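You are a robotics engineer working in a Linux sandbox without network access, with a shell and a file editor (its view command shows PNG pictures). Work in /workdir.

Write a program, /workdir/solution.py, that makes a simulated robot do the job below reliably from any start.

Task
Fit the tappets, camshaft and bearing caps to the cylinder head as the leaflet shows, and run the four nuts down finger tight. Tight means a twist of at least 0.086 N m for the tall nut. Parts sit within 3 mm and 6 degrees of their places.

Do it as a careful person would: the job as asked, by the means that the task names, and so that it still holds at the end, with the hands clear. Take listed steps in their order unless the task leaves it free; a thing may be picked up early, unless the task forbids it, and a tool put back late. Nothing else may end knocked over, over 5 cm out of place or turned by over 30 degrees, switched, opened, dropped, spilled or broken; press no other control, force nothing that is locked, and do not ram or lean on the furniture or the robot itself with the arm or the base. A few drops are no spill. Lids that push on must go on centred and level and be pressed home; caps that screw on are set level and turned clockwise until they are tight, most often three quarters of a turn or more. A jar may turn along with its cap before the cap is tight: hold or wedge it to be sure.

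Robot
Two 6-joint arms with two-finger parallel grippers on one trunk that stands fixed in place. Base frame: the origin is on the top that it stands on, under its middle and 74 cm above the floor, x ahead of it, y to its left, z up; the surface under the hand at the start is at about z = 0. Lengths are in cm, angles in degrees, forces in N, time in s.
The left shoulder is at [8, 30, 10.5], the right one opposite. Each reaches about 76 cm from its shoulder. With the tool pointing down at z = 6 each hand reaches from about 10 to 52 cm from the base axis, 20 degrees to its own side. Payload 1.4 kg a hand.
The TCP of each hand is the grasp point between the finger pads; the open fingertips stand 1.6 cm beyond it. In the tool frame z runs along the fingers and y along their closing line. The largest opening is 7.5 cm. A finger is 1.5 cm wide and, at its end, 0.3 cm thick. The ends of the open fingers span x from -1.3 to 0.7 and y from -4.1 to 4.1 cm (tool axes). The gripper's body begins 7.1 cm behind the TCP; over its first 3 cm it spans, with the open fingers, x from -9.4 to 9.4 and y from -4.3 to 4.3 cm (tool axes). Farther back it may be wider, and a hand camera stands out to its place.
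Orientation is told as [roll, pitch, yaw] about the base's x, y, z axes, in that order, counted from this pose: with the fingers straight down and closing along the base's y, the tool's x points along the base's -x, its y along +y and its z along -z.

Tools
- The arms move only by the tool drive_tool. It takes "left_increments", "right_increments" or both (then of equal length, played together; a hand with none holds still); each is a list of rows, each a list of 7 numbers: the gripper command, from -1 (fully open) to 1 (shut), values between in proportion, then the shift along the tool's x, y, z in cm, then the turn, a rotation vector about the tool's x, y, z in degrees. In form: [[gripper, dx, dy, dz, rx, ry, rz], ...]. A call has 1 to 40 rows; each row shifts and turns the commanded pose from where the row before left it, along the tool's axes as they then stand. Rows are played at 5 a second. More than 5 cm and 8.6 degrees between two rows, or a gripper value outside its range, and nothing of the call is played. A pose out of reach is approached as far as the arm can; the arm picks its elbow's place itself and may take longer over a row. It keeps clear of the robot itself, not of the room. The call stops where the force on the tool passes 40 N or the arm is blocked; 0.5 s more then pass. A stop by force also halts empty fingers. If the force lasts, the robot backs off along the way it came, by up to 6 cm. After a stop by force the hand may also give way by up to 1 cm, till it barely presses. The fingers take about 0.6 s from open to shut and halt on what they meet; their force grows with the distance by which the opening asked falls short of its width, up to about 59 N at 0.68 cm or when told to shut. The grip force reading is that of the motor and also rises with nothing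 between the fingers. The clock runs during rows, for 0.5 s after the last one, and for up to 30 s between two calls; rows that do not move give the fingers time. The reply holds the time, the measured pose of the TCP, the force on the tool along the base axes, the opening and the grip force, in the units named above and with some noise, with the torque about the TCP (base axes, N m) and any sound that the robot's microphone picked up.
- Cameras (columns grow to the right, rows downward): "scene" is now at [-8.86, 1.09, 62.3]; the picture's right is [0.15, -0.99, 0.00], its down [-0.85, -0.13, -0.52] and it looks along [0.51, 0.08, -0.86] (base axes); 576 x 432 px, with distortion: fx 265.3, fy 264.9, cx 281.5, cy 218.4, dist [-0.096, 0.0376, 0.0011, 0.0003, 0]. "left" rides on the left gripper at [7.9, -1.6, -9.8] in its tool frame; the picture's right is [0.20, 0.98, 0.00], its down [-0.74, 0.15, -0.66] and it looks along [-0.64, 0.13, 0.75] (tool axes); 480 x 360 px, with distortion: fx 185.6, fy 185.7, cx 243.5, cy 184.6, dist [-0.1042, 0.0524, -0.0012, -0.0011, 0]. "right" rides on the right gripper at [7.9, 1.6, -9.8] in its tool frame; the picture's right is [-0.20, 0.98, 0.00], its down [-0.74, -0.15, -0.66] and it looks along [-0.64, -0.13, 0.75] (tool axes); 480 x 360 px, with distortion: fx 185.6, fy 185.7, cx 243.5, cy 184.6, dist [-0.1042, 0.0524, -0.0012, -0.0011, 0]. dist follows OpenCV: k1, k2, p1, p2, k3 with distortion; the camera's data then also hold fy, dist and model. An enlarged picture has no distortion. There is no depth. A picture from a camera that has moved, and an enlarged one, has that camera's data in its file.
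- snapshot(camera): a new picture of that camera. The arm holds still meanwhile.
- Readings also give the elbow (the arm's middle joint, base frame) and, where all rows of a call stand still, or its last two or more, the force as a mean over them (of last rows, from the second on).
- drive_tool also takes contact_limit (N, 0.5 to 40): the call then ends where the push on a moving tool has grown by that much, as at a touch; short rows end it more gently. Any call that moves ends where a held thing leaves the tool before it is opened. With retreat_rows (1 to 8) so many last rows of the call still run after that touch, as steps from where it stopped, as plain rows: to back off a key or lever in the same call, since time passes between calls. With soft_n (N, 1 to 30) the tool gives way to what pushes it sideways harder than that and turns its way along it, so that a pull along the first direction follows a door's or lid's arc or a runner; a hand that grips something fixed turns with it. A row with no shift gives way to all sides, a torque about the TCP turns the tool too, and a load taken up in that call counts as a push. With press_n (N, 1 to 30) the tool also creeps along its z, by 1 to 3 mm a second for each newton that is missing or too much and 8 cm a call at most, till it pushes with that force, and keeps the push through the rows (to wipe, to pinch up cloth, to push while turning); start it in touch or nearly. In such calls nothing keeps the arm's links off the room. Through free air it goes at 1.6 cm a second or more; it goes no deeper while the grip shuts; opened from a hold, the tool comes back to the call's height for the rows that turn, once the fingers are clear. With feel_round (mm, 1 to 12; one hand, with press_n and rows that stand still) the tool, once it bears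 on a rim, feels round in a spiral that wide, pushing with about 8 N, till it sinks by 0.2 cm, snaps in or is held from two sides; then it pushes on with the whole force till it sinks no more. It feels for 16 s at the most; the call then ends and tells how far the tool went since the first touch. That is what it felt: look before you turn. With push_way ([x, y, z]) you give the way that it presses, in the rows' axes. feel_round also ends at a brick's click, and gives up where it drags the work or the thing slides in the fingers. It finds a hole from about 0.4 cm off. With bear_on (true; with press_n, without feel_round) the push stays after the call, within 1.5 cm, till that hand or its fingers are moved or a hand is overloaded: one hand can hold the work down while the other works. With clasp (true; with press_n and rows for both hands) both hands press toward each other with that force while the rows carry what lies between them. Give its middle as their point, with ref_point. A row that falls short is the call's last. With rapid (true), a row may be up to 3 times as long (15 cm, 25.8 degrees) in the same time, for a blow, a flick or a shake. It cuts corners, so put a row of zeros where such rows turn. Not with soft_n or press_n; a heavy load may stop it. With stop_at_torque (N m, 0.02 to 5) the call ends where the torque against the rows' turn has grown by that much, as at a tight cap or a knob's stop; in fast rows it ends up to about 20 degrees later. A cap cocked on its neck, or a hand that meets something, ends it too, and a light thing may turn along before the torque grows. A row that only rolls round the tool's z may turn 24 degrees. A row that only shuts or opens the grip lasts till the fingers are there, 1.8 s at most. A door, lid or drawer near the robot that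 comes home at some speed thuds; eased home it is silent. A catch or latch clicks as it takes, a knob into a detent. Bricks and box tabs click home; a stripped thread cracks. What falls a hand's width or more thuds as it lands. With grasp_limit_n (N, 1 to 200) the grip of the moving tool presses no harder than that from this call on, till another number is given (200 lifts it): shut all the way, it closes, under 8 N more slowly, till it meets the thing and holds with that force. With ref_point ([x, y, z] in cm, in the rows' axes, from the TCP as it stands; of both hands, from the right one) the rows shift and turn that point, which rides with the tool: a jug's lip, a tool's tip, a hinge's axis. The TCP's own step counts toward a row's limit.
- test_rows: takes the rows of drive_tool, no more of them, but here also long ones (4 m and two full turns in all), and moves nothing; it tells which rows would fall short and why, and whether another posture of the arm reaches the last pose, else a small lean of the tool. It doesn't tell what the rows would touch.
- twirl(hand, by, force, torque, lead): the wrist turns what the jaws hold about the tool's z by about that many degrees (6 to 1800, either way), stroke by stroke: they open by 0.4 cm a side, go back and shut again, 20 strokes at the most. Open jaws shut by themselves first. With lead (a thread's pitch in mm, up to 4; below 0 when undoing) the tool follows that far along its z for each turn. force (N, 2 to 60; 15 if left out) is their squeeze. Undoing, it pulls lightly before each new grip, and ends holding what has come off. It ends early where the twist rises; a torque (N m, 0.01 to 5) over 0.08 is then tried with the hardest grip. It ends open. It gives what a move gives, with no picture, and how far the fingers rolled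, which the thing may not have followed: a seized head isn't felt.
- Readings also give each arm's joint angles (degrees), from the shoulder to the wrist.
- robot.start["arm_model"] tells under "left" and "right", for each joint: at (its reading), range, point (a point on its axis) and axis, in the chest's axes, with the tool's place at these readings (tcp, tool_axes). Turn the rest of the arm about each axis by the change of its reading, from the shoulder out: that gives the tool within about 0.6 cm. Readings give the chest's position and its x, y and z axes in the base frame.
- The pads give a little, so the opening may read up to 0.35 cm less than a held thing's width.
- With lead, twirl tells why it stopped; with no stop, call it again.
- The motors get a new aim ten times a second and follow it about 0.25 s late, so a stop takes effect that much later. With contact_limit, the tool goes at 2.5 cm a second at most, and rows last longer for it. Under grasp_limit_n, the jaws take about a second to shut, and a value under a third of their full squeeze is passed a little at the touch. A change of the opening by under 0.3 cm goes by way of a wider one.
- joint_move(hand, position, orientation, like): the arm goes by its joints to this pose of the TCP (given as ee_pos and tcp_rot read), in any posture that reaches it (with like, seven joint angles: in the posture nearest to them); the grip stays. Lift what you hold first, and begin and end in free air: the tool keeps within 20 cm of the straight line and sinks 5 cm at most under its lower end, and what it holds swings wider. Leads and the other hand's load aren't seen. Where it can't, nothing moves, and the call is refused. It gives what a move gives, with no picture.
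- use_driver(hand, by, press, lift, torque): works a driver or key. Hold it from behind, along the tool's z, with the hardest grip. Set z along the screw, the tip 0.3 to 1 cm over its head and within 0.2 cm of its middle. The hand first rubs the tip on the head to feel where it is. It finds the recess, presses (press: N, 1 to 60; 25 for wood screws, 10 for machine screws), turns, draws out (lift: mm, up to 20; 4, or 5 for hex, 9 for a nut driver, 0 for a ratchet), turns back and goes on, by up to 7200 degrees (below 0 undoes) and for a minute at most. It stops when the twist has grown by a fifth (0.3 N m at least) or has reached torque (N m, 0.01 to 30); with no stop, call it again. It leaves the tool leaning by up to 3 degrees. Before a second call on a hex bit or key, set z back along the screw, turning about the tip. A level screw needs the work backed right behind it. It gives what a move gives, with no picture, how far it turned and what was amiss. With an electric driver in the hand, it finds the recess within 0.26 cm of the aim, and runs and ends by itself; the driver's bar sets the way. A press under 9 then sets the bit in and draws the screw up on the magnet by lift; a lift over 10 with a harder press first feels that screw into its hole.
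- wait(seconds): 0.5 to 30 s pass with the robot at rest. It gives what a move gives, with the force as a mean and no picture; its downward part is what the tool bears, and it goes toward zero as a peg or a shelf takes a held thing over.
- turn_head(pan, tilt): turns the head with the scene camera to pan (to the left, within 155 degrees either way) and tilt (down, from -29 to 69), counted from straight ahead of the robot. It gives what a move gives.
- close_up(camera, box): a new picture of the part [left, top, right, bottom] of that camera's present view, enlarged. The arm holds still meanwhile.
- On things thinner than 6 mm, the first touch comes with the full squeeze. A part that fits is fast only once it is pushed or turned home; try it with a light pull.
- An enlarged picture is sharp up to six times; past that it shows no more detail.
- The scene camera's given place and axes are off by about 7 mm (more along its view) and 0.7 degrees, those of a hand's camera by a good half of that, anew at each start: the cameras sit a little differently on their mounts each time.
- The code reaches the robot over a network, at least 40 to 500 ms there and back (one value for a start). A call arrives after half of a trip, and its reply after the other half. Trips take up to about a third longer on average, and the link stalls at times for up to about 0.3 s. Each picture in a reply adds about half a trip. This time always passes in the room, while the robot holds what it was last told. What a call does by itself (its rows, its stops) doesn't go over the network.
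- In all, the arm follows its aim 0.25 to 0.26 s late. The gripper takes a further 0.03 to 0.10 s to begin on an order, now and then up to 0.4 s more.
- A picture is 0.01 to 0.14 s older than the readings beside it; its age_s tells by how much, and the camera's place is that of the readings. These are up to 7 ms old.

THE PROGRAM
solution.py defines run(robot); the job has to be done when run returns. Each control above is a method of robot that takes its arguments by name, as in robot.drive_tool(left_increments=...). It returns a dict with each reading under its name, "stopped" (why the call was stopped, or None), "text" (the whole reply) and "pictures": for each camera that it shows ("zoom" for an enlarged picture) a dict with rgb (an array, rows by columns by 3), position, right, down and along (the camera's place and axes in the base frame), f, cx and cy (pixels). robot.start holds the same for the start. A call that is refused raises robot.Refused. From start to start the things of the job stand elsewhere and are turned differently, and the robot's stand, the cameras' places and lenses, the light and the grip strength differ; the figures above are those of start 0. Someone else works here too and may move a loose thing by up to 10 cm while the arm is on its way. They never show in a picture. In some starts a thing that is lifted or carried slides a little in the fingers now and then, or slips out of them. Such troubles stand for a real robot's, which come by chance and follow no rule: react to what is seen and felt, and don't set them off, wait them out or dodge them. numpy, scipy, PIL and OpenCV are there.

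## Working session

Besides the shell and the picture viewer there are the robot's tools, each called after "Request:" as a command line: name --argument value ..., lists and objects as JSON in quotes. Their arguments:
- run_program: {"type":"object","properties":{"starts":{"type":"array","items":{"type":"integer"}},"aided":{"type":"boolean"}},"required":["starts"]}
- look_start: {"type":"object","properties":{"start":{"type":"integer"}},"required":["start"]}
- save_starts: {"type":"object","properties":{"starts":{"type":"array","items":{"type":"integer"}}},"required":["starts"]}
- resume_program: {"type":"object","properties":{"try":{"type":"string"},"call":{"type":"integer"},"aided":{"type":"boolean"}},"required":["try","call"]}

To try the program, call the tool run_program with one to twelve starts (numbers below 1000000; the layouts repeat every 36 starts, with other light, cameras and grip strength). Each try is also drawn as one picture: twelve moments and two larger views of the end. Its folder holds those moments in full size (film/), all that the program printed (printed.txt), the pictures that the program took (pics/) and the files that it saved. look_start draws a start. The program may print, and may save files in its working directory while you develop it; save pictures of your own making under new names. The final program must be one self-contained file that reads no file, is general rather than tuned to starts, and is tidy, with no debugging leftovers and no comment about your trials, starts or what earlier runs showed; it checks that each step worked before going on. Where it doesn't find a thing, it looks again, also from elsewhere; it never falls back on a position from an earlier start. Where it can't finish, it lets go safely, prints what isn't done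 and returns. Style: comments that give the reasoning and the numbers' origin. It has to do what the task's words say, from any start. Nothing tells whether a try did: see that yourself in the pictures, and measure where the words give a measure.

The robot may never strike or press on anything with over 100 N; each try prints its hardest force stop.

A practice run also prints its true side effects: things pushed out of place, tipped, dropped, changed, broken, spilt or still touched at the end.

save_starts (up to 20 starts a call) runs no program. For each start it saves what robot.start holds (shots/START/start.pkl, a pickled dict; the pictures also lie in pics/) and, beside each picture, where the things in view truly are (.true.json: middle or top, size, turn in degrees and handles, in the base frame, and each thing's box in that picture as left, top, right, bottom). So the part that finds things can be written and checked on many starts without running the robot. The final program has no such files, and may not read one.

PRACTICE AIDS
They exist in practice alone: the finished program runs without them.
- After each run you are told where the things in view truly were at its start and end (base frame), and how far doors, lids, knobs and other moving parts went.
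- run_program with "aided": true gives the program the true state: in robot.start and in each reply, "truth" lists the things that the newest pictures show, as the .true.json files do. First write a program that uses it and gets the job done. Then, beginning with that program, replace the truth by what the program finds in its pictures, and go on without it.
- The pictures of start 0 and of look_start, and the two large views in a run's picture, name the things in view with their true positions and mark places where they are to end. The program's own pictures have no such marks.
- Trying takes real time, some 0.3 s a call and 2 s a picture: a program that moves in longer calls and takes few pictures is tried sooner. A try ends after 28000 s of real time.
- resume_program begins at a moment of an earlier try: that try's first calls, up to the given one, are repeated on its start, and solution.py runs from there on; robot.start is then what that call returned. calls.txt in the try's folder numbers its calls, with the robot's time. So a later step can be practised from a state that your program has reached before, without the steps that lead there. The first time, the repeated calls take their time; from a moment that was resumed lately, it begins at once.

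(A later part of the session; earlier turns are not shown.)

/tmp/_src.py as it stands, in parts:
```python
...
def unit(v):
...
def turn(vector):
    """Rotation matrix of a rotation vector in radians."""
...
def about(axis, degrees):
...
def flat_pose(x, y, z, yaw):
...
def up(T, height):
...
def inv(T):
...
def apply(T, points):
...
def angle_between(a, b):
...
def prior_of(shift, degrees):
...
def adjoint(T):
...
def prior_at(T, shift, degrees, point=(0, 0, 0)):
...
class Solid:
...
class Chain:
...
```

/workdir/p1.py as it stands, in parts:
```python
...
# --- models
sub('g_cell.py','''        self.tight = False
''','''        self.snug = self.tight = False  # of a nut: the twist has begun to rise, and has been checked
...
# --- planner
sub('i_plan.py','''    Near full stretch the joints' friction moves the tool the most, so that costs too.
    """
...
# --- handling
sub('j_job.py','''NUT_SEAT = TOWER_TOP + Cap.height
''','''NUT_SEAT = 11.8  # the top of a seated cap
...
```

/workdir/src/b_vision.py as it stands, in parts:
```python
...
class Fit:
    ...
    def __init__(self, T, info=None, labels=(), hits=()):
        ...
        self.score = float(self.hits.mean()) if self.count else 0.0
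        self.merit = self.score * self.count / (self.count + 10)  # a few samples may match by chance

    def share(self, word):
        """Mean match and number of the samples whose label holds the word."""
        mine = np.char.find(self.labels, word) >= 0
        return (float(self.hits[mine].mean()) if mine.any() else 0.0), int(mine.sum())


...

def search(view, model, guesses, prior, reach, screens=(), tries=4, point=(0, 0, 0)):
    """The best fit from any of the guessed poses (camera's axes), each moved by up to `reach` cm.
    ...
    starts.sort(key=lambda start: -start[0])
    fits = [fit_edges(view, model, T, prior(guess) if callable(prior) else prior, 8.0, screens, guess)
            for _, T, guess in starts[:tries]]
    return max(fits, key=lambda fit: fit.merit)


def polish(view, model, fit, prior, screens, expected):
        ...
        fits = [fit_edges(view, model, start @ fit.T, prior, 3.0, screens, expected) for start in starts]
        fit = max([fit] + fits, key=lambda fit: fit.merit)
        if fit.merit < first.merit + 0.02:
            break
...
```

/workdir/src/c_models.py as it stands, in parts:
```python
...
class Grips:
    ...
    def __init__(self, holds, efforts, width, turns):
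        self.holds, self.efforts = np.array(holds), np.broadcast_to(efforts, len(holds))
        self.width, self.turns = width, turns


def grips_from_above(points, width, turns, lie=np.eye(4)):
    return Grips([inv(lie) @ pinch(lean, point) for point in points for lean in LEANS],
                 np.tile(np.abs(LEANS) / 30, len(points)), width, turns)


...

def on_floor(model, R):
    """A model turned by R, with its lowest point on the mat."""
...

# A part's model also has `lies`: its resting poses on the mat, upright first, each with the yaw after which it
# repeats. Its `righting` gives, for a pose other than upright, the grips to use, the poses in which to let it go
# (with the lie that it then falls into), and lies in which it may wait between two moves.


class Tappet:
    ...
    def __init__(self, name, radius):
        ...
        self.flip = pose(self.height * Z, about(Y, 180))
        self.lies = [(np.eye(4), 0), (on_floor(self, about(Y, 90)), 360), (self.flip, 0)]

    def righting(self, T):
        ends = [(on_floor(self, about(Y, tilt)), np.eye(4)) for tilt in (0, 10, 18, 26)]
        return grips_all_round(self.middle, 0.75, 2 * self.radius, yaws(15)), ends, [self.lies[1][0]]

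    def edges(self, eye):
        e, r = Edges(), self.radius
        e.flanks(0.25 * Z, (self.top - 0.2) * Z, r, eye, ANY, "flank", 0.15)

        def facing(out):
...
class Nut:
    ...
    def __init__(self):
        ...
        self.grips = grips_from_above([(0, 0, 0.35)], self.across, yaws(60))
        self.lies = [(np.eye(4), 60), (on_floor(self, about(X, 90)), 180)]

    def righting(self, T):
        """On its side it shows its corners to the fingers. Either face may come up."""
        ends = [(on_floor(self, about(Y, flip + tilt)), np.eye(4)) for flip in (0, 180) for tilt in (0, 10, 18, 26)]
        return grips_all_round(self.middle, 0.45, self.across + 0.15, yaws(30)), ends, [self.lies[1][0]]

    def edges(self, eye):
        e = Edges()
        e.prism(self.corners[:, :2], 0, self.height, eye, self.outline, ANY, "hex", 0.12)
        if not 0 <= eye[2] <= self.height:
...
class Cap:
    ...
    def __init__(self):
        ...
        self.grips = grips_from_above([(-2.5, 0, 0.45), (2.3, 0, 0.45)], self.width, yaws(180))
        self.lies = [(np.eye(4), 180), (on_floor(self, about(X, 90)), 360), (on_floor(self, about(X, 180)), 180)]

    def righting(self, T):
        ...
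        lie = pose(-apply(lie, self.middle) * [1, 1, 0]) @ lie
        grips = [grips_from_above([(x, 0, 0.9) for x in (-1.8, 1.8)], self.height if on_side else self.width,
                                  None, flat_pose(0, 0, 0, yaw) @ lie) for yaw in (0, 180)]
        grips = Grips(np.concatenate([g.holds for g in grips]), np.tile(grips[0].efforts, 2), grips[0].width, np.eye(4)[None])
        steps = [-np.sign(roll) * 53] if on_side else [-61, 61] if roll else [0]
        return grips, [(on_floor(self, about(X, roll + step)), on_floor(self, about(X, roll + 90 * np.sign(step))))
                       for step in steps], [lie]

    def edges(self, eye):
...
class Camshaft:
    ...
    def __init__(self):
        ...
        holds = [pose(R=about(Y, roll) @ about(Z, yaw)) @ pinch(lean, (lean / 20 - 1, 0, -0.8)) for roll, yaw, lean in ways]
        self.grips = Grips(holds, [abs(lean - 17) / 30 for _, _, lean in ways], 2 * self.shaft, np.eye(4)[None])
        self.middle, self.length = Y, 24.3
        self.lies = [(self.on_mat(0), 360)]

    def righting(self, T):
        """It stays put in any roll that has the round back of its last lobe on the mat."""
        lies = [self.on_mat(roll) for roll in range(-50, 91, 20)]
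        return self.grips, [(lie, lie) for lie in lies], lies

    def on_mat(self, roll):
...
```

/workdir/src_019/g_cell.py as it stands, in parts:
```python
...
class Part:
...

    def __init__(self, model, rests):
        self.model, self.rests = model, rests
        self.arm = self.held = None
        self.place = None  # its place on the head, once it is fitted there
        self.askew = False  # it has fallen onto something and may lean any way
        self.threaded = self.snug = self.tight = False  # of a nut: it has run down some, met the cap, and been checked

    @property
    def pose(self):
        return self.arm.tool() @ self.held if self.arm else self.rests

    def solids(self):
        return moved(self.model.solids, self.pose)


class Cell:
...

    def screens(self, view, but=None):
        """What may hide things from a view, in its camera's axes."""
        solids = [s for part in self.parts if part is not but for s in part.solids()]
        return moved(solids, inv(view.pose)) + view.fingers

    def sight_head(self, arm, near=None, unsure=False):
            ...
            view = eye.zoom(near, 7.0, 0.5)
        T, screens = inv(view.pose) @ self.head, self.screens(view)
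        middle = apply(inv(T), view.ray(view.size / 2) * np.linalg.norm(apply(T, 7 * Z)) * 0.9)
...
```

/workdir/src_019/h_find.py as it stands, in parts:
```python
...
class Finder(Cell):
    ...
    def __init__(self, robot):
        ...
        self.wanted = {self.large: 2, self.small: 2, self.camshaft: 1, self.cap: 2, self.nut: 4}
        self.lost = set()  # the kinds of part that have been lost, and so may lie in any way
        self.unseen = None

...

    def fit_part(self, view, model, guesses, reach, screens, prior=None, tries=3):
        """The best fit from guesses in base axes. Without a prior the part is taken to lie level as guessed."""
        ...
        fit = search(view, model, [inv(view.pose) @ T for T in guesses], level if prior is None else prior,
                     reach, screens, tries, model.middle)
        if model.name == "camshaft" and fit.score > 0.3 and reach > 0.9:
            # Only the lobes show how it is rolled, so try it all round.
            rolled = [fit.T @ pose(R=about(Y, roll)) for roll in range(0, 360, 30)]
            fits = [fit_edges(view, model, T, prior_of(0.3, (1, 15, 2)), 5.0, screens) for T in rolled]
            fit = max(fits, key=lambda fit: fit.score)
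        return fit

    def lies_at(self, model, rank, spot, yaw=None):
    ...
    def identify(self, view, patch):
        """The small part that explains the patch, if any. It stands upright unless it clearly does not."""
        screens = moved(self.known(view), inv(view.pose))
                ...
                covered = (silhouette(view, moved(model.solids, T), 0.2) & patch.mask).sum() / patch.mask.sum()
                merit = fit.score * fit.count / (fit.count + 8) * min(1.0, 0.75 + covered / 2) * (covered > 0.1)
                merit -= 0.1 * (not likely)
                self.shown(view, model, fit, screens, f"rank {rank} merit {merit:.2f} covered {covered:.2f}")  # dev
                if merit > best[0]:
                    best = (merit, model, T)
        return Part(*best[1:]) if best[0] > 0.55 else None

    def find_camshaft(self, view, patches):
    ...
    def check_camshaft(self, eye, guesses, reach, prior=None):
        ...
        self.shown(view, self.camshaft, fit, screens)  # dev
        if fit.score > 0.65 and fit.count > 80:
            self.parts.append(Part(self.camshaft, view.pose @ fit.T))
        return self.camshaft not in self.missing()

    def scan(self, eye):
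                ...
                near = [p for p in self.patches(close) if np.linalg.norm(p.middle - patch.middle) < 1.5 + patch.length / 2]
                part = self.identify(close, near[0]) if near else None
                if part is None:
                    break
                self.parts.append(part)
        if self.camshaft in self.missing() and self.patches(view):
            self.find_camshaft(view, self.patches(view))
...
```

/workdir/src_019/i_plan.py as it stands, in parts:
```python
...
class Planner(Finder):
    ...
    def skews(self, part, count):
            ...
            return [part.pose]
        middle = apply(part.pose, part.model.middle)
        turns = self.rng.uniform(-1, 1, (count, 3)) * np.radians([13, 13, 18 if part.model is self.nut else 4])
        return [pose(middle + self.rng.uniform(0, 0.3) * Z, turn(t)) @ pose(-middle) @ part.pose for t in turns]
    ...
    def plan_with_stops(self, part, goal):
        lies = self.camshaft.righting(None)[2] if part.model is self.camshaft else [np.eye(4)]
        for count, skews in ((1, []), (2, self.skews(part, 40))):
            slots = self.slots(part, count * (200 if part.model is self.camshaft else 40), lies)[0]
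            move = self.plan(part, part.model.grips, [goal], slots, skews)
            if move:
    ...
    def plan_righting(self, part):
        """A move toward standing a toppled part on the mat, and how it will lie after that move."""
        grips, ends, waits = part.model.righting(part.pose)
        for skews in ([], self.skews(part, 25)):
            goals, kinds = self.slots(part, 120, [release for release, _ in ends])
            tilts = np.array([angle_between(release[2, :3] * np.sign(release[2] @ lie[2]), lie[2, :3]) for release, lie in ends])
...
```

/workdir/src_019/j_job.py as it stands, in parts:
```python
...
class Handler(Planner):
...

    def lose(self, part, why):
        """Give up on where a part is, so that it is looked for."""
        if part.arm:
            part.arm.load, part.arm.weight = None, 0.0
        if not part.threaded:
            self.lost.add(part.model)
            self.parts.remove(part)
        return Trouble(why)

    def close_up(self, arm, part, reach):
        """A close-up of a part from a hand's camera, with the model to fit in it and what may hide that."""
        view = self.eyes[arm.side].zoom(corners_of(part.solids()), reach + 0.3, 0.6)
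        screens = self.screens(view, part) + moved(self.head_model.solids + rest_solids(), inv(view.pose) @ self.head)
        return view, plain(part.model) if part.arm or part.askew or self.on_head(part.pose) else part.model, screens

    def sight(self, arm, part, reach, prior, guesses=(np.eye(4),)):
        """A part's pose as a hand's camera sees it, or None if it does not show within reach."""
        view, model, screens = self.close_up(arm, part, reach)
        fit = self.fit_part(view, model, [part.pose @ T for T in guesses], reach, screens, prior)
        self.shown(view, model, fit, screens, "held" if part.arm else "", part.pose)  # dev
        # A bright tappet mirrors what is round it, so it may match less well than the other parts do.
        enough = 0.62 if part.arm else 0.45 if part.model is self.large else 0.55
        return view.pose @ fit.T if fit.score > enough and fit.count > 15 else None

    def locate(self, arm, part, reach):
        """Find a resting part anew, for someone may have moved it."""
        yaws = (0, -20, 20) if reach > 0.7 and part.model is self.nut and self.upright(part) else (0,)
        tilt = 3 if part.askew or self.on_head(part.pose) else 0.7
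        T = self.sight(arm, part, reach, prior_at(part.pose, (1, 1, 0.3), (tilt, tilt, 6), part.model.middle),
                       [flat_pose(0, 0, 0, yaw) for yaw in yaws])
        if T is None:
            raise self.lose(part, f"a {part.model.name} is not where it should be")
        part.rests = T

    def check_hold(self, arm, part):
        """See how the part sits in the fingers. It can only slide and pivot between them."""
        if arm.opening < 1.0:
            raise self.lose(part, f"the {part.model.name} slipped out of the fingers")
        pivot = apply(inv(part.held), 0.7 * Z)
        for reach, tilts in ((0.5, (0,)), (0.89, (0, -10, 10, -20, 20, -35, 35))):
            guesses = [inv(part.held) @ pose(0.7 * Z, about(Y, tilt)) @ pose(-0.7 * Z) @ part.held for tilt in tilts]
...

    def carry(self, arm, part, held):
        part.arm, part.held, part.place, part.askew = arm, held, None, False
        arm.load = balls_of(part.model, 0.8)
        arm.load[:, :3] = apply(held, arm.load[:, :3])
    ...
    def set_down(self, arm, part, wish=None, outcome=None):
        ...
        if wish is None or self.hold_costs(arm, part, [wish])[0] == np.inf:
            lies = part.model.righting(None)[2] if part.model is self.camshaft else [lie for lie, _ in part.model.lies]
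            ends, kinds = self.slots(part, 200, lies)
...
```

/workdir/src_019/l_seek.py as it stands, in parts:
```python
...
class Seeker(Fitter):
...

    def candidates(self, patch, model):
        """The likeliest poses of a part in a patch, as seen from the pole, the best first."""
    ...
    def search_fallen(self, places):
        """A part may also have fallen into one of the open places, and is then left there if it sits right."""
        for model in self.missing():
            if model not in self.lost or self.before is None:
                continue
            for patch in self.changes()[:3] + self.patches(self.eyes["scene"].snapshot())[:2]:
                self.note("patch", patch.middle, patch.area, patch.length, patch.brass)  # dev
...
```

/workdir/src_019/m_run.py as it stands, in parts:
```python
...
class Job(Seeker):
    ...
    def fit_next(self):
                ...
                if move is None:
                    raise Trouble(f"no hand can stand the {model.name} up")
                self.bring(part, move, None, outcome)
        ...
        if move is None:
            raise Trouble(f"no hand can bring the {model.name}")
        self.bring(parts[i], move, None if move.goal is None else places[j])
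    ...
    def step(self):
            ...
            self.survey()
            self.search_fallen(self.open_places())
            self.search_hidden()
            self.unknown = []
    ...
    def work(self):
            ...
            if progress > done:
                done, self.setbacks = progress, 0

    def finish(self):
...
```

```bash
cd /workdir && python3 - <<'EOF'
from ed import sub
# ---- vision
sub('b_vision.py','''def search(view, model, guesses, prior, reach, screens=(), tries=4, point=(0, 0, 0)):''','''def search(view, model, guesses, prior, reach, screens=(), tries=4, point=(0, 0, 0), thorough=False):''')
sub('b_vision.py','''    fits = [fit_edges(view, model, T, prior(guess) if callable(prior) else prior, 8.0, screens, guess)
            for _, T, guess in starts[:tries]]
    return max(fits, key=lambda fit: fit.merit)
''','''    fits = []
    for _, T, guess in starts[:tries]:
        held = prior(guess) if callable(prior) else prior
        fits.append((fit_edges(view, model, T, held, 8.0, screens, guess), held, guess))
    fit, held, guess = max(fits, key=lambda entry: entry[0].merit)
    return polish(view, model, fit, held, screens, guess) if thorough else fit
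''')
sub('b_vision.py','''        fit = max([fit] + fits, key=lambda fit: fit.merit)
        if fit.merit''','''        fit = best_of([fit] + fits)
        if fit.merit''')
sub('b_vision.py','''    def share(self, word):
        """Mean match and number of the samples whose label holds the word."""
        mine = np.char.find(self.labels, word) >= 0
        return (float(self.hits[mine].mean()) if mine.any() else 0.0), int(mine.sum())
''','''    def share(self, word):  # dev
        mine = np.char.find(self.labels, word) >= 0  # dev
        return (float(self.hits[mine].mean()) if mine.any() else 0.0), int(mine.sum())  # dev


def best_of(fits):
    return max(fits, key=lambda fit: fit.merit)
''')
# ---- models
sub('c_models.py','''def on_floor(model, R):''','''def grips_by_ends(middle, depth, width, period):
    """Along the axis of a part that looks the same after a turn by `period` degrees about it."""
    ways = itertools.product(range(0, period, 6), (-90, 90))
    holds = [pose(middle, about(Z, angle) @ about(X, side)) @ pinch(0, -depth * Z) for angle, side in ways]
    return Grips(holds, 0.0, width, yaws(period))


def on_floor(model, R):''')
sub('c_models.py','''# A part's model also has `lies`: its resting poses on the mat, upright first, each with the yaw after which it
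# repeats. Its `righting` gives, for a pose other than upright, the grips to use, the poses in which to let it go
# (with the lie that it then falls into), and lies in which it may wait between two moves.
''','''# A part's model also has `lies`: its resting poses on the mat, upright first, each with the yaw after which it
# repeats; `waits`: the lies in which it may be left on its way to the head; and a `flip` that turns it over, if it
# has much the same outline that way up. Its `righting` lists the ways to deal with it once it has toppled, the best
# first: the grips, the poses in which to let go (each with the lie that it then falls into), and lies for a stop.
''')
sub('c_models.py','''        self.lies = [(np.eye(4), 0), (on_floor(self, about(Y, 90)), 360), (self.flip, 0)]

    def righting(self, T):
        ends = [(on_floor(self, about(Y, tilt)), np.eye(4)) for tilt in (0, 10, 18, 26)]
        return grips_all_round(self.middle, 0.75, 2 * self.radius, yaws(15)), ends, [self.lies[1][0]]
''','''        self.lies = [(np.eye(4), 0), (on_floor(self, about(Y, 90)), 360), (self.flip, 0)]
        self.waits = [np.eye(4)]

    def righting(self, T):
        """Out of a tight spot it is first taken by its ends, and out of a bore by what stands out of that."""
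        stand, side = [(on_floor(self, about(Y, tilt)), np.eye(4)) for tilt in (0, 10, 18, 26)], self.lies[1][0]
        return [(grips_all_round(self.middle, 0.75, 2 * self.radius, yaws(15)), stand, [side]),
                (grips_by_ends(self.middle, 0.3, self.height, 12), [(side, side)], [side]),
                (grips_all_round(self.middle + 0.6 * T[2, 2] * Z, 0.35, 2 * self.radius, yaws(15)), stand, [side])]
''')
sub('c_models.py','''        self.lies = [(np.eye(4), 60), (on_floor(self, about(X, 90)), 180)]

    def righting(self, T):
        """On its side it shows its corners to the fingers. Either face may come up."""
        ends = [(on_floor(self, about(Y, flip + tilt)), np.eye(4)) for flip in (0, 180) for tilt in (0, 10, 18, 26)]
        return grips_all_round(self.middle, 0.45, self.across + 0.15, yaws(30)), ends, [self.lies[1][0]]
''','''        self.lies = [(np.eye(4), 60), (on_floor(self, about(X, 90)), 180)]
        self.waits, self.flip = [np.eye(4)], None

    def righting(self, T):
        """On its side it shows its corners to the fingers. Either face may come up."""
        stand = [(on_floor(self, about(Y, face + tilt)), np.eye(4)) for face in (0, 180) for tilt in (0, 10, 18, 26)]
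        side = self.lies[1][0]
        return [(grips_all_round(self.middle, 0.45, self.across + 0.15, yaws(30)), stand, [side]),
                (grips_by_ends(self.middle, 0.3, self.height, 60), [(side, side)], [side])]
''')
sub('c_models.py','''        self.lies = [(np.eye(4), 180), (on_floor(self, about(X, 90)), 360), (on_floor(self, about(X, 180)), 180)]
''','''        self.flip = pose(self.height * Z, about(X, 180))
        self.lies = [(np.eye(4), 180), (on_floor(self, about(X, 90)), 360), (self.flip, 180)]
        self.waits = [np.eye(4)]
''')
sub('c_models.py','''        grips = [grips_from_above([(x, 0, 0.9) for x in (-1.8, 1.8)], self.height if on_side else self.width,
                                  None, flat_pose(0, 0, 0, yaw) @ lie) for yaw in (0, 180)]
        grips = Grips(np.concatenate([g.holds for g in grips]), np.tile(grips[0].efforts, 2), grips[0].width, np.eye(4)[None])
        steps = [-np.sign(roll) * 53] if on_side else [-61, 61] if roll else [0]
        return grips, [(on_floor(self, about(X, roll + step)), on_floor(self, about(X, roll + 90 * np.sign(step))))
                       for step in steps], [lie]
''','''        grips = grips_from_above([(-1.8, 0, 0.9), (1.8, 0, 0.9)], self.height if on_side else self.width, [np.eye(4)],
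                                 yaws(180) @ lie)
        # It tips over at 39 degrees from its side and at 51 from its back.
        steps = [-np.sign(roll) * 53] if on_side else [-61, 61] if roll else [0]
        ends = [tuple(on_floor(self, about(X, roll + by)) for by in (step, 90 * np.sign(step))) for step in steps]
        return [(grips, ends, [lie])]
''')
sub('c_models.py','''def grips_from_above(points, width, turns, lie=np.eye(4)):
    return Grips([inv(lie) @ pinch(lean, point) for point in points for lean in LEANS],
                 np.tile(np.abs(LEANS) / 30, len(points)), width, turns)
''','''def grips_from_above(points, width, turns, lies=(np.eye(4),)):
    """At points over the mat, of a part that rests there in one of the lies."""
    holds = [inv(lie) @ pinch(lean, point) for lie in lies for point in points for lean in LEANS]
    return Grips(holds, np.resize(np.abs(LEANS) / 30, len(holds)), width, turns)
''')
sub('c_models.py','''        self.width, self.turns = width, turns
''','''        self.width, self.turns = width, np.array(turns)
''')
sub('c_models.py','''2 * self.shaft, np.eye(4)[None])
        self.middle, self.length = Y, 24.3
        self.lies = [(self.on_mat(0), 360)]

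    def righting(self, T):
        """It stays put in any roll that has the round back of its last lobe on the mat."""
        lies = [self.on_mat(roll) for roll in range(-50, 91, 20)]
        return self.grips, [(lie, lie) for lie in lies], lies
''','''2 * self.shaft, [np.eye(4)])
        self.middle, self.length = Y, 24.3
        self.lies, self.flip = [(self.on_mat(0), 360)], None
        # It stays put in any roll that has the round back of its last lobe on the mat.
        self.waits = [self.on_mat(roll) for roll in range(-50, 91, 20)]
''')
# ---- cell
sub('g_cell.py','''    def __init__(self, model, rests):
        self.model, self.rests = model, rests
''','''    def __init__(self, model, rests, sure=0.0):
        self.model, self.rests = model, rests
        self.sure = sure  # by how much its fits so far, added up, have beaten those of it turned over
        self.handled = False
''')
# ---- finder
sub('h_find.py','''        self.lost = set()  # the kinds of part that have been lost, and so may lie in any way
''','''        self.lost = {}  # the kinds of part that have been dropped, and so may lie in any way: where the last one was
        self.doubted = []  # parts that were not as the pole had seen them
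''')
sub('h_find.py','''    def fit_part(self, view, model, guesses, reach, screens, prior=None, tries=3):''','''    def fit_part(self, view, model, guesses, reach, screens, prior=None, tries=3, any_roll=True):''')
sub('h_find.py','''                     reach, screens, tries, model.middle)
        if model.name == "camshaft" and fit.score > 0.3 and reach > 0.9:
            # Only the lobes show how it is rolled, so try it all round.
            rolled = [fit.T @ pose(R=about(Y, roll)) for roll in range(0, 360, 30)]
            fits = [fit_edges(view, model, T, prior_of(0.3, (1, 15, 2)), 5.0, screens) for T in rolled]
            fit = max(fits, key=lambda fit: fit.score)
        return fit
''','''                     reach, screens, tries, model.middle, isinstance(model, Tappet))
        if isinstance(model, Camshaft) and any_roll and fit.score > 0.3:  # only the lobes show how it is rolled
            rolled = [fit.T @ pose(R=about(Y, roll)) for roll in range(0, 360, 30)]
            fit = best_of(fit_edges(view, model, T, prior_of(0.3, (1, 15, 2)), 5.0, screens) for T in rolled)
        return fit

    def admit(self, model, T):
        """Note a part that has been seen from afar, unless a hand has already found that sight to be wrong."""
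        middle = apply(T, model.middle)
        if any(part.model is model and np.linalg.norm(part.middle - middle) < 1.5 for part in self.doubted):
            return False
        self.parts.append(Part(model, T, float(model not in self.lost and T[2, 2] > 0.9)))
        return True
''')
sub('g_cell.py','''    def solids(self):
        return moved(self.model.solids, self.pose)
''','''    @property
    def middle(self):
        return apply(self.pose, self.model.middle)

    def solids(self):
        return moved(self.model.solids, self.pose)
''')
sub('h_find.py','''        """The small part that explains the patch, if any. It stands upright unless it clearly does not."""''','''        """Note the small part that explains the patch, if there is one. It stands upright unless it clearly does not."""''')
sub('h_find.py','''                merit = fit.score * fit.count / (fit.count + 8) * min(1.0, 0.75 + covered / 2) * (covered > 0.1)
                merit -= 0.1 * (not likely)
''','''                merit = fit.merit * min(1.0, 0.75 + covered / 2) * (covered > 0.1) - 0.1 * (not likely)
''')
sub('h_find.py','''        return Part(*best[1:]) if best[0] > 0.55 else None
''','''        return best[0] > 0.54 and self.admit(*best[1:])
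''')
sub('h_find.py','''        if fit.score > 0.65 and fit.count > 80:
            self.parts.append(Part(self.camshaft, view.pose @ fit.T))
        return self.camshaft not in self.missing()
''','''        return fit.score > 0.65 and fit.count > 80 and self.admit(self.camshaft, view.pose @ fit.T)
''')
sub('h_find.py','''                part = self.identify(close, near[0]) if near else None
                if part is None:
                    break
                self.parts.append(part)
''','''                if not (near and self.identify(close, near[0])):
                    break
''')
sub('b_vision.py','self.count / (self.count + 10)','self.count / (self.count + 8)')
sub('h_find.py','best[0] > 0.54','best[0] > 0.55')
# ---- planner
sub('i_plan.py','''        middle = apply(part.pose, part.model.middle)
        turns = self.rng''','''        middle = part.middle
        turns = self.rng''')
sub('i_plan.py','''        lies = self.camshaft.righting(None)[2] if part.model is self.camshaft else [np.eye(4)]
        for count, skews in ((1, []), (2, self.skews(part, 40))):
            slots = self.slots(part, count * (200 if part.model is self.camshaft else 40), lies)[0]
''','''        for count, skews in ((1, []), (2, self.skews(part, 40))):
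            slots = self.slots(part, count * (200 if part.model is self.camshaft else 40), part.model.waits)[0]
''')
sub('i_plan.py','''        grips, ends, waits = part.model.righting(part.pose)
        for skews in ([], self.skews(part, 25)):
''','''        for skews, (grips, ends, waits) in itertools.product(([], self.skews(part, 25)), part.model.righting(part.pose)):
''')
# ---- handler
s=open('src/j_job.py').read()
a=s.index('    def lose(self'); b=s.index('    def carry(self')
new='''    def lose(self, part, why):
        """Give up on where a part is, so that it is looked for. A nut on its thread can't have gone anywhere."""
        if part.threaded:
            return Trouble(why)
        if part.handled:
            self.lost[part.model] = part.pose
        if part.arm:
            part.arm.load, part.arm.weight = None, 0.0
        else:
            self.doubted.append(part)
        self.parts.remove(part)
        return Trouble(why)

    def sight(self, arm, part, prior, *rounds):
        """Correct a part's pose by a close-up from a hand's camera, and tell whether it showed there.

        Each round is a reach in cm and the turns of the part to try; a later one is for when the match is poor.
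        """
        view = self.eyes[arm.side].zoom(corners_of(part.solids()), rounds[-1][0] + 0.2, 0.6)
        screens = self.screens(view, part) + moved(self.head_model.solids + rest_solids(), inv(view.pose) @ self.head)
        model = plain(part.model) if part.arm or part.askew or self.on_head(part.pose) else part.model
        fit = other = Fit(inv(view.pose) @ part.pose)
        for reach, turns in rounds:
            if fit.score < 0.75:
                guesses = [part.pose @ T for T in turns]
                fit = best_of([fit, self.fit_part(view, model, guesses, reach, screens, prior, any_roll=reach > 1)])
        self.shown(view, model, fit, screens, "held" if part.arm else "", part.pose)  # dev
        unsure = model.flip is not None and part.sure < 0.25
        if unsure:
            A = adjoint(model.flip)
            other = self.fit_part(view, model, [view.pose @ fit.T @ model.flip], 0.5, screens, A.T @ prior @ A)
            self.shown(view, model, other, screens, "flipped %.2f" % (part.sure + fit.merit - other.merit))  # dev
        # A bright tappet mirrors what is round it, so it may match less well than the other parts do.
        if best_of([fit, other]).merit < (0.45 if part.model is self.large else 0.5):
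            return False
        part.sure += unsure * (fit.merit - other.merit)
        T = view.pose @ (other if part.sure < 0 else fit).T
        if part.arm:
            self.carry(arm, part, inv(arm.tool()) @ T)
        else:
            part.rests = T
        if part.sure < 0:
            part.sure = -part.sure
            raise Trouble(f"the {model.name} is the other way up")
        return True

    def locate(self, arm, part, reach):
        """Find a resting part anew, for someone may have moved it."""
        yaws = (0, -20, 20) if reach > 0.7 and part.model is self.nut and self.upright(part) else (0,)
        tilt = 3 if part.askew or self.on_head(part.pose) else 0.7
        prior = prior_at(part.pose, (1, 1, 0.3), (tilt, tilt, 6), part.model.middle)
        if not self.sight(arm, part, prior, (reach, [flat_pose(0, 0, 0, yaw) for yaw in yaws])):
            raise self.lose(part, f"a {part.model.name} is not where it should be")

    def check_hold(self, arm, part):
        """See how the part sits in the fingers. It can only slide and pivot between them."""
        if arm.opening < 1.0:
            raise self.lose(part, f"the {part.model.name} slipped out of the fingers")
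        pads = inv(part.held) @ pose(0.7 * Z)
        pivots = [pads @ pose(R=about(Y, angle)) @ inv(pads) for angle in (0, -10, 10, -20, 20, -35, 35)]
        prior = prior_at(part.held, (0.4, 0.1, 0.4), (1.5, 5, 1.5), pads[:3, 3])
        if not self.sight(arm, part, prior, (0.5, pivots[:1]), (0.9, pivots)):
            raise Trouble(f"the {part.model.name} does not show in the fingers")

'''
s=s[:a]+new+s[b:]
open('src/j_job.py','w').write(s)
sub('j_job.py','''        part.arm, part.held, part.place, part.askew = arm, held, None, False
''','''        part.arm, part.held, part.place, part.askew, part.handled = arm, held, None, False, True
''')
sub('j_job.py','''lies = part.model.righting(None)[2] if part.model is self.camshaft else''','''lies = part.model.waits if part.model is self.camshaft else''')
EOF
grep -n "close_up(" src/*.py
```

```text
src/f_eyes.py:54:        return self.develop(self.robot.close_up(camera=self.name, box=frame)["pictures"]["zoom"])
```

```bash
cd /workdir && cat > t31.py <<'EOF'
from rl import *
import collections
D=collections.defaultdict(list); rows=[]
for d in sorted(glob.glob('runs/01[589]_start*')):
    if not os.path.exists(d+'/log.pkl'): continue
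    calls,fits=load(d)
    for f in fits:
        c=calls[f['n']]
        if f['name'] in ('Head','Leaflet') or not c[2].get('pictures'): continue
        m=MODELS[f['name']]; T=f['pose']@f['T']; mid=apply(T,m.middle)
        ts=[t for t in c[2].get('truth') or [] if f['name'].split()[-1] in t['name']]
        t=min(ts,key=lambda t:np.linalg.norm(mid-t['centre'])) if ts else None
        err=np.linalg.norm(mid-t['centre']) if t else 99
        rows.append(dict(run=d,f=f,pic=c[2]['pictures'],truth=c[2].get('truth'),cam=c[1].get('camera'),err=err,t=t))
        if c[1].get('camera')=='scene' or 'rank' in f['note']: continue
        ok=err<(1.0 if f['name']=='camshaft' else 0.6)
        D[f['name'],f['note'],f['plain'],ok].append((f['score']*f['count']/(f['count']+8),f['count']))
pickle.dump(rows,open('/tmp/all.pkl','wb'))
for k in sorted(D): 
    a=np.array(D[k]); print(k,len(a),np.percentile(a[:,0],[0,2,10,50,90,100]),np.percentile(a[:,1],[0,10,50]))
EOF
python3 t31.py
```

```text
('camshaft', '', False, np.False_) 350 [0.07 0.11 0.13 0.2  0.4  0.6 ] [ 10.  79. 183.]
('camshaft', '', False, np.True_) 47 [0.62 0.62 0.65 0.74 0.84 0.88] [215. 246. 282.]
('camshaft', '', True, np.True_) 11 [0.42 0.49 0.75 0.83 0.86 0.86] [184. 209. 234.]
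('camshaft', 'held', True, np.True_) 34 [0.46 0.47 0.64 0.81 0.84 0.85] [164.  171.6 184.5]
('cap', '', False, np.False_) 5 [0.08 0.13 0.34 0.75 0.82 0.83] [146. 158. 186.]
('cap', '', False, np.True_) 47 [0.67 0.69 0.71 0.79 0.86 0.91] [146. 186. 186.]
('cap', '', True, np.False_) 4 [0.37 0.38 0.39 0.45 0.49 0.49] [43.  47.5 62.5]
('cap', '', True, np.True_) 26 [0.68 0.7  0.75 0.82 0.86 0.87] [ 67.   90.5 113.5]
('cap', 'confirm', True, np.False_) 13 [0.2  0.21 0.23 0.41 0.58 0.66] [46. 52. 87.]
('cap', 'held', True, np.False_) 2 [0.8 0.8 0.8 0.8 0.8 0.8] [96.  96.1 96.5]
('cap', 'held', True, np.True_) 52 [0.64 0.71 0.75 0.81 0.84 0.87] [83.  84.1 95. ]
('large tappet', '', True, np.False_) 15 [0.   0.01 0.08 0.32 0.79 0.81] [ 0.  22.4 86. ]
('large tappet', '', True, np.True_) 154 [0.   0.44 0.59 0.72 0.82 0.85] [ 0. 61. 98.]
('large tappet', 'confirm', True, np.False_) 5 [0.2  0.2  0.21 0.38 0.5  0.55] [61.  61.8 82. ]
('large tappet', 'confirm', True, np.True_) 7 [0.41 0.42 0.46 0.63 0.72 0.72] [63.  64.8 82. ]
('large tappet', 'held', True, np.False_) 9 [0.28 0.28 0.29 0.57 0.68 0.79] [31.  33.4 40. ]
('large tappet', 'held', True, np.True_) 97 [0.41 0.46 0.59 0.74 0.8  0.82] [30. 50. 62.]
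('nut', '', False, np.False_) 9 [0.77 0.77 0.77 0.83 0.85 0.87] [94. 94. 94.]
('nut', '', False, np.True_) 299 [0.68 0.72 0.77 0.83 0.87 0.9 ] [54. 74. 94.]
('nut', 'held', False, np.False_) 2 [0.78 0.78 0.78 0.81 0.84 0.85] [56.  56.5 58.5]
('nut', 'held', False, np.True_) 102 [0.72 0.76 0.79 0.83 0.85 0.86] [46. 49. 52.]
('small tappet', '', True, np.False_) 10 [0.62 0.65 0.73 0.77 0.83 0.84] [103.  116.5 121. ]
('small tappet', '', True, np.True_) 112 [0.32 0.41 0.64 0.78 0.86 0.91] [ 58.  85. 118.]
('small tappet', 'confirm', True, np.False_) 1 [0.57 0.57 0.57 0.57 0.57 0.57] [54. 54. 54.]
('small tappet', 'confirm', True, np.True_) 2 [0.76 0.76 0.76 0.79 0.82 0.83] [100.  102.1 110.5]
('small tappet', 'held', True, np.True_) 76 [0.49 0.51 0.69 0.84 0.88 0.89] [37. 57. 80.]
```

```bash
cd /workdir && cat > t32.py <<'EOF'
from t21 import *
A=pickle.load(open('/tmp/all.pkl','rb'))
for r in A:
    f=r['f']; mer=f['score']*f['count']/(f['count']+8)
    if r['cam']=='scene' or 'rank' in f['note']: continue
    if f['name']=='camshaft' and r['err']<1 and mer<0.62 or f['note']=='confirm' or f['name']=='camshaft' and r['err']>1 and mer>0.5:
        T=f['pose']@f['T']
        print(r['run'],f['n'],f['name'],f['note'],'%.2f %d err %.2f'%(mer,f['count'],r['err']),'tilt %.0f'%angle_between(T[:3,2],Z),r['t'] and (r['t']['centre'],r['t']['yaw'],r['t']['tilt']))
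EOF
python3 t32.py
```

```text
runs/015_start10 221 camshaft held 0.46 185 err 0.33 tilt 34 ([38.7, 12.3, 5.5], 92.0, 28)
runs/015_start10 223 camshaft held 0.48 189 err 0.41 tilt 1 ([31.0, 6.3, 13.7], -98.0, 10)
runs/015_start10 241 camshaft  0.42 184 err 0.79 tilt 3 ([31.0, 5.6, 10.4], -90.0, 19)
runs/018_start3 198 camshaft held 0.61 179 err 0.20 tilt 3 ([31.0, -13.9, 12.9], -91.0, 7)
runs/019_start1 87 large tappet confirm 0.50 86 err 0.20 tilt 33 ([38.7, 1.2, 1.4], -29.0, 90)
runs/019_start1 116 large tappet confirm 0.22 102 err 6.83 tilt 42 ([20.5, 43.3, 1.3], 77.0, 0)
runs/019_start1 120 large tappet confirm 0.20 102 err 7.21 tilt 42 ([20.5, 43.3, 1.3], 77.0, 0)
runs/019_start11 124 large tappet confirm 0.63 63 err 0.10 tilt 179 ([41.3, 2.5, 2.3], -102.0, 180)
runs/019_start11 546 small tappet confirm 0.83 100 err 0.10 tilt 55 ([25.8, 9.7, 8.1], -144.0, 55)
runs/019_start11 799 camshaft  0.52 53 err 48.42 tilt 62 ([26.0, 0.3, 10.4], -90.0, 173)
runs/019_start11 884 camshaft  0.52 55 err 42.34 tilt 143 ([26.0, 0.3, 10.4], -90.0, 173)
runs/019_start11 896 camshaft  0.60 78 err 46.09 tilt 49 ([26.0, 0.3, 10.4], -90.0, 173)
runs/019_start11 995 camshaft  0.54 79 err 51.59 tilt 61 ([26.0, 0.3, 10.4], -90.0, 173)
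runs/019_start11 1039 camshaft  0.51 86 err 19.12 tilt 29 ([26.0, 0.3, 10.4], -90.0, 173)
runs/019_start4 301 large tappet confirm 0.65 66 err 0.11 tilt 56 ([30.9, -2.1, 8.2], 28.0, 53)
runs/019_start4 503 camshaft  0.62 271 err 0.29 tilt 0 ([44.0, -4.4, 3.7], -90.0, 0)
runs/019_start4 611 cap confirm 0.35 63 err 2.91 tilt 169 ([33.5, -12.7, 10.0], 176.0, 90)
runs/019_start4 615 cap confirm 0.57 46 err 2.05 tilt 56 ([33.5, -12.7, 10.0], 176.0, 90)
runs/019_start4 650 cap confirm 0.47 87 err 2.52 tilt 154 ([33.5, -12.7, 10.0], 176.0, 90)
runs/019_start4 654 cap confirm 0.41 176 err 6.75 tilt 165 ([33.5, -12.7, 10.0], 176.0, 90)
runs/019_start4 659 cap confirm 0.24 102 err 8.97 tilt 40 ([33.5, -12.7, 10.0], 176.0, 90)
runs/019_start4 663 cap confirm 0.24 96 err 10.81 tilt 160 ([33.5, -12.7, 10.0], 176.0, 90)
runs/019_start4 737 cap confirm 0.58 111 err 2.84 tilt 168 ([33.5, -12.7, 10.0], 176.0, 90)
runs/019_start4 758 cap confirm 0.46 60 err 6.13 tilt 156 ([33.5, -12.7, 10.0], 176.0, 90)
runs/019_start4 762 cap confirm 0.42 65 err 2.93 tilt 162 ([33.5, -12.7, 10.0], 176.0, 90)
runs/019_start4 767 cap confirm 0.23 121 err 10.39 tilt 17 ([33.5, -12.7, 10.0], 176.0, 90)
runs/019_start4 771 cap confirm 0.20 122 err 10.36 tilt 18 ([33.5, -12.7, 10.0], 176.0, 90)
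runs/019_start4 812 cap confirm 0.36 60 err 2.73 tilt 154 ([33.5, -12.7, 10.0], 176.0, 90)
runs/019_start4 816 cap confirm 0.66 50 err 2.84 tilt 158 ([33.5, -12.7, 10.0], 176.0, 90)
runs/019_start5 136 large tappet confirm 0.38 82 err 1.81 tilt 150 ([30.7, -6.9, 8.1], -136.0, 48)
runs/019_start5 140 large tappet confirm 0.53 82 err 0.12 tilt 152 ([30.7, -6.9, 8.1], -136.0, 48)
runs/019_start5 168 large tappet confirm 0.71 79 err 0.03 tilt 132 ([30.7, -6.9, 8.1], -136.0, 48)
runs/019_start7 156 large tappet confirm 0.55 63 err 9.33 tilt 91 ([31.0, -7.1, 7.3], 48.0, 0)
runs/019_start8 118 large tappet confirm 0.42 61 err 2.42 tilt 29 ([31.2, -7.0, 8.2], -32.0, 59)
runs/019_start8 122 large tappet confirm 0.41 82 err 0.28 tilt 144 ([31.2, -7.0, 8.2], -32.0, 59)
runs/019_start8 213 large tappet confirm 0.72 85 err 0.10 tilt 120 ([31.2, -7.0, 8.2], -32.0, 59)
runs/019_start9 139 small tappet confirm 0.76 121 err 0.20 tilt 58 ([25.7, -9.2, 8.1], -12.0, 57)
runs/019_start9 224 small tappet confirm 0.57 54 err 1.39 tilt 143 ([26.2, -9.0, 8.1], 82.0, 60)
```

```bash
cd /workdir && python3 - <<'EOF'
from ed import sub
s=open('src/l_seek.py').read()
a=s.index('    def candidates(self')
new='''    def candidates(self, model, rounds, reach, patch=None):
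        """A close-up from the pole, and in it the likeliest poses from some rounds of guesses, with their merits."""
        view = self.eyes["scene"].zoom(apply(rounds[0][0], corners_of(model.solids)), reach + 1.5)
        found = []
        for guesses in rounds:
            fit = self.fit_part(view, plain(model), guesses, reach, self.screens(view),
                                lambda T: prior_at(T, (1 + reach, 1 + reach, 2.5), 15, model.middle), 5)
            overlap = 1.0
            if patch:
                shape = silhouette(patch.view, moved(model.solids, view.pose @ fit.T))
                overlap = (shape & patch.mask).sum() / max(min(shape.sum(), patch.mask.sum()), 1)
            found.append((fit.merit * min(1.0, overlap / 0.6), view.pose @ fit.T))
            self.shown(view, plain(model), fit, self.screens(view), f"fallen rank merit {found[-1][0]:.2f} overlap {overlap:.2f}")  # dev
        found.sort(key=lambda entry: -entry[0])
        return found[0][0], view, [T for merit, T in found if merit > max(0.45, 0.8 * found[0][0])]

    def candidates_in(self, patch, model):
        """First as the part would lie on something level, then at random; a long one lies along the patch."""
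        yaw = patch.yaw if min(model.length, patch.length) > 5 else None
        rounds = [[T[:3, :3] for T in self.lies_at(model, rank, (0, 0, 0), yaw)] for rank in range(len(model.lies))]
        for _ in range(4):
            if yaw is None:
                rounds.append(Rotation.random(60, self.rng).as_matrix())
            else:
                along = spin(1, self.rng.normal(0, 150 / model.length, 30)) @ spin(0, self.rng.uniform(0, 360, 30))
                way = self.rng.normal(yaw, 6, 30) + self.rng.choice([0, 180], 30)
                rounds.append(spin(2, way) @ along @ about(Z, -90 * (model is self.camshaft)))
        rounds = [[pose(patch.middle, R) @ pose(-model.middle) for R in turns] for turns in rounds]
        return self.candidates(model, rounds, 1 + min(abs(model.length - patch.length), 12) / 2, patch)

    def candidates_under(self, last):
        """The camshaft is too long to tumble: it comes down much as it was held."""
        falls = np.arange(0, 20, 0.5)[:, None, None] * -Z
        gaps = clearance(apply(last, balls_of(self.camshaft, 1.5)[:, :3]) + falls, 0.0, self.supports())
        middle = last[:3, 3] + falls[np.argmax(gaps < 0), 0]
        tilts = self.rng.normal(0, 1, (4, 10, 3)) * np.radians([0, 3, 6, 9])[:, None, None]
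        return self.candidates(self.camshaft, [[pose(middle, turn(tilt) @ last[:3, :3]) for tilt in some] for some in tilts], 5.0)

    def confirm(self, model, far, candidates):
        """The pole's view tells distance poorly. A hand looks across its line of sight, wherever on that the part
        would be borne by something, and what it finds has to hold in both views. Gives that arm and the part."""
        ray = unit(apply(candidates[0], model.middle) - far.pose[:3, 3])
        shifts = np.outer(np.linspace(-1, 1, 13), np.clip(25 / model.length, 1.5, 6) * ray)
        balls, rounds = balls_of(model, 0.8)[:, :3], []
        for T in candidates:
            gaps = clearance(apply(T, balls) + shifts[:, None], 0.0, self.supports())
            borne = shifts[(gaps > -1.5) & (gaps < 0.7)]  # a bore is 1.3 cm deep
            rounds += [[pose(shift) @ T for shift in borne]] if len(borne) else []
        guesses = sum(rounds, [])
        along = np.linspace(-6, 6, 5)[:, None] * Y * (model is self.camshaft)
        screens = moved(self.head_model.solids + rest_solids(), self.head) + [s for part in self.parts for s in part.solids()]
        for _ in range(2 if guesses else 0):
            points = np.concatenate([apply(T, model.middle + along) for T in guesses])
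            self.unknown = ANY_PART + [s for T in guesses for s in moved(model.solids, T)]
            arm = self.go_and_see(points, screens, lambda rays: np.linalg.norm(np.cross(rays, ray), axis=1) / (rays ** 2).sum(1), (4, 16))
            if arm is None:
                break
            head = self.head_near(arm, inv(self.head) @ guesses[0])
            view = self.eyes[arm.side].zoom(points, min(model.length / 2, 4) + 1, 0.6)
            view.pose = self.head @ inv(head) @ view.pose
            found = []
            for some in rounds:
                fit = self.fit_part(view, plain(model), some, 0.8, self.screens(view),
                                    lambda T: prior_at(inv(far.pose) @ view.pose @ T, (0.3, 0.3, 1.5), 8, model.middle), 6)
                again = self.fit_part(far, plain(model), [view.pose @ fit.T], 0.4, self.screens(far), prior_of(0.3, 2))
                found.append((min(fit.merit, again.merit + 0.1), view.pose @ fit.T))
                self.shown(view, plain(model), fit, self.screens(view), "confirm %.2f" % again.merit, candidates[0])  # dev
            merit, T = max(found, key=lambda entry: entry[0])
            if merit > 0.58:
                if model is self.nut and T[2, 2] < 0:  # a nut is the same either way up
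                    T = T @ pose(model.height * Z, about(Y, 180))
                self.parts.append(Part(model, T, askew=True))
                self.note("confirmed", self.parts[-1].middle, angle_between(T[:3, 2], Z), truth=self.parts[-1])  # dev
                return arm, self.parts[-1]
            self.park(arm)
        return None, None

    def search_fallen(self, model, places):
        """A part may also have fallen into one of the open places, and is then left there if it sits right."""
        patches = self.changes()[:3] + self.patches(self.eyes["scene"].snapshot())[:3]
        self.note("patches", *[(patch.middle, round(patch.area, 1), round(patch.length, 1)) for patch in patches])  # dev
        found = [self.candidates_in(patch, model) for patch in patches]
        if model is self.camshaft:
            found.append(self.candidates_under(self.lost.get(model, self.head @ REST)))
        for _, view, candidates in sorted(found, key=lambda entry: -entry[0])[:3]:
            arm, part = self.confirm(model, view, candidates) if candidates else (None, None)
            self.unknown = ANY_PART
            if part:
                for place in places:
                    if place.model is model and np.linalg.norm(apply(self.head @ place.seat, model.middle) - part.middle) < 0.5:
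                        self.check_seat(arm, part, place)
                self.park(arm)
                return
'''
open('src/l_seek.py','w').write(s[:a]+new)
sub('g_cell.py','''    def __init__(self, model, rests, sure=0.0):''','''    def __init__(self, model, rests, sure=0.0, askew=False):''')
sub('g_cell.py','''        self.askew = False  # it has fallen''','''        self.askew = askew  # it has fallen''')
sub('g_cell.py','''    def screens(self, view, but=None):
        """What may hide things from a view, in its camera's axes."""
        solids = [s for part in self.parts if part is not but for s in part.solids()]
        return''','''    def screens(self, view, but=None):
        """What may hide a thing from a view, in its camera's axes."""
        solids = [s for part in self.parts if part is not but for s in part.solids()]
        solids += moved(rest_solids() + self.head_model.solids * (but is not self.head_model), self.head)
        return''')
sub('g_cell.py','T, screens = inv(view.pose) @ self.head, self.screens(view)','T, screens = inv(view.pose) @ self.head, self.screens(view, self.head_model)')
sub('j_job.py','''        screens = self.screens(view, part) + moved(self.head_model.solids + rest_solids(), inv(view.pose) @ self.head)
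''','''        screens = self.screens(view, part)
''')
sub('m_run.py','''            self.search_fallen(self.open_places())
''','''            for model in self.missing():
                if model in self.lost or self.setbacks > 1:
                    self.search_fallen(model, self.open_places())
''')
sub('m_run.py','''                    raise Trouble(f"no hand can stand the {model.name} up")''','''                    raise self.lose(part, f"no hand can stand the {model.name} up")''')
sub('m_run.py','''            raise Trouble(f"no hand can bring the {model.name}")''','''            raise self.lose(parts[i], f"no hand can bring the {model.name}")''')
sub('m_run.py','''                done, self.setbacks = progress, 0
''','''                done, self.setbacks, self.doubted = progress, 0, []
''')
EOF
python3 -c "import scipy; print(scipy.__version__)"; cat t18.py | head -40
```

```text
1.16.1
from t16 import *
import t16
c=cell(2); c.unknown=[]; p=c.parts[-2]
t=time.time(); mv=c.plan_with_stops(p,c.head@pose((2.8,6,12.6))); print('tight',mv and (mv.cost,mv.arm.side,mv.goal,mv.opening,mv.arm.posture(p.pose@mv.grasp)),time.time()-t)
c=cell(0); c.unknown=[]; rng=np.random.default_rng(0)
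for m,ranks in ((c.small,(1,2)),(c.large,(1,2)),(c.nut,(1,)),(c.cap,(1,2))):
  p=[p for p in c.parts if p.model is m][0]
  for rank in ranks:
    for k in range(3):
        p.rests=c.slots(p,1,[m.lies[rank][0]])[0][0]; out=[]; t=time.time(); at=p.pose[:2,3].round()
        for i in range(5):
            if c.upright(p): break
            mv,o=c.plan_righting(p)
            if not mv: out.append('NONE'); break
            out.append('%s %.1f %s tilt %.0f lean %.0f/%.0f'%(mv.arm.side[0],mv.cost,mv.goal,angle_between(mv.end[:3,2],Z),angle_between((p.pose@mv.grasp)[:3,2],-Z),angle_between((mv.end@mv.hold)[:3,2],-Z))); p.rests=o
        print(m.name,rank,at,out,'%.0fs'%(time.time()-t),flush=True)
```

```bash
cd /workdir && cat > t33.py <<'EOF'
from t21 import *
cv2.setNumThreads(1)
A=pickle.load(open('/tmp/all.pkl','rb')); out=[]
for r in A:
    f=r['f']
    if f['name']!='cap' or r['err']>0.8 or f['score']<0.55: continue
    v,m,s=get(r); B=f['T']; sc=[]
    for F in (np.eye(4),m.flip):
        g=B@F; prior=prior_at(g,0.4,3,m.middle)
        sc.append(search(v,m,[g],prior,0.5,s,3,m.middle).merit)
    T=v.pose@B
    k=('scene' if r['cam']=='scene' else 'held' if f['note']=='held' else 'head' if f['plain'] else 'mat', round(r['t']['tilt']/90), round(angle_between(T[:3,2],Z)/90))
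    out.append((k,sc[0]-sc[1]))
for k in sorted({o[0] for o in out}):
    a=[o[1] for o in out if o[0]==k]; print(k,len(a),np.percentile(a,[0,10,50,90]))
EOF
python3 t33.py & cat t16.py | head -30; python3 t18.py; wait
```

```text
from dev import *
G=load_src('i'); globals().update(G)
def cell(n):
    r=FakeRobot(n); c=Planner(r); v=c.eyes['scene'].develop(r.start['pictures']['scene'])
    fit=head_in(v,c.head_model); c.calibration=Calibration(c.eyes,levelled(v.pose@fit.T)); c.mat=mat_in(v)
    M={'large bright tappet':c.large,'small black tappet':c.small,'tall nut':c.nut,'bearing cap':c.cap,'camshaft':c.camshaft}
    seen=[]
    for cam in ('scene','left','right'):
      for t in json.load(open(f'shots/{n}/pics/000_{cam}.true.json'))['things']:
        if t['centre'] in seen: continue
        seen.append(t['centre'])
        if t['name']=='leaflet': c.leaflet=flat_pose(*t['centre'][:2],0,t['yaw']+90)
        elif t['name']=='camshaft':
            if t['centre'][2]>3.5: T=c.head@REST@flat_pose(0,0,0,0)
            else: T=lying(c.camshaft,c.camshaft.on_mat(t['tilt']*SG),t['yaw']+90,t['centre'])
            c.parts.append(Part(c.camshaft,T)); c.ct=t
        elif t['name'] in M: c.parts.append(Part(M[t['name']],flat_pose(*t['centre'][:2],0,t['yaw']+90)))
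    return c
SG=1
if __name__=='__main__':
  for n in map(int,sys.argv[1:]):
    c=cell(n); t0=time.time(); out=[]
    steps=[(c.large,[pose((0,y,6.45)) for y in (-2.4,2.4)]),(c.small,[pose((0,y,6.45)) for y in (-9.6,9.6)]),(c.camshaft,[pose((0,0,10))]),(c.cap,[pose((0,y,10)) for y in (-6,6)]),(c.nut,[pose((x,y,12.6)) for x in (-2.8,2.8) for y in (-6,6)])]
    for m,places in steps:
        while places:
            P=[p for p in c.parts if p.model is m and not p.fitted]
            if not P: c.parts.append(Part(m,c.head@places.pop())); c.parts[-1].fitted=True; out.append('?'); continue
            goals=[c.head@p for p in places]
            mv=[(c.plan(p,goals),p) for p in P]; mv=[x for x in mv if x[0]]
            if mv: move,p=min(mv,key=lambda x:x[0].cost)
('head', 0, 0) 26 [-0.02 -0.01  0.01  0.04]
('held', 0, 0) 52 [-0.01 -0.    0.01  0.06]
('held', 1, 1) 1 [0.09 0.09 0.09 0.09]
('mat', 0, 0) 48 [-0.01  0.    0.01  0.05]
('mat', 1, 1) 2 [0.09 0.09 0.1  0.1 ]
('scene', 0, 0) 143 [-0.05  0.02  0.1   0.12]
('scene', 0, 2) 2 [-0.09 -0.08 -0.05 -0.02]
('scene', 1, 1) 1 [0.12 0.12 0.12 0.12]Traceback (most recent call last):
  File "/workdir/t18.py", line 4, in <module>
    t=time.time(); mv=c.plan_with_stops(p,c.head@pose((2.8,6,12.6))); print('tight',mv and (mv.cost,mv.arm.side,mv.goal,mv.opening,mv.arm.posture(p.pose@mv.grasp)),time.time()-t)
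                      ~~~~~~~~~~~~~~~~~^^^^^^^^^^^^^^^^^^^^^^^^^^^^^
  File "/tmp/_src.py", line 1968, in plan_with_stops
    move = self.plan(part, part.model.grips, [goal], slots, skews)
  File "/tmp/_src.py", line 1952, in plan
    barred = [at for at in (start, end) if not self.allowed(arms[a], tools[at], openings[at[0]])]
                                               ~~~~~~~~~~~~^^^^^^^^^^^^^^^^^^^^^^^^^^^^^^^^^^^^^
  File "/tmp/_src.py", line 1914, in allowed
    return arm.allows(arm.posture(np.array([drawn_back(tool, RISE), nearer])), opening)
           ~~~~~~~~~~^^^^^^^^^^^^^^^^^^^^^^^^^^^^^^^^^^^^^^^^^^^^^^^^^^^^^^^^^^^^^^^^^^
  File "/tmp/_src.py", line 1079, in allows
    reply = self.robot.test_rows(**{self.side + "_increments": self.rows(path, [opening] * len(path))[0]})
            ^^^^^^^^^^^^^^^^^^^^
AttributeError: 'FakeRobot' object has no attribute 'test_rows'
```

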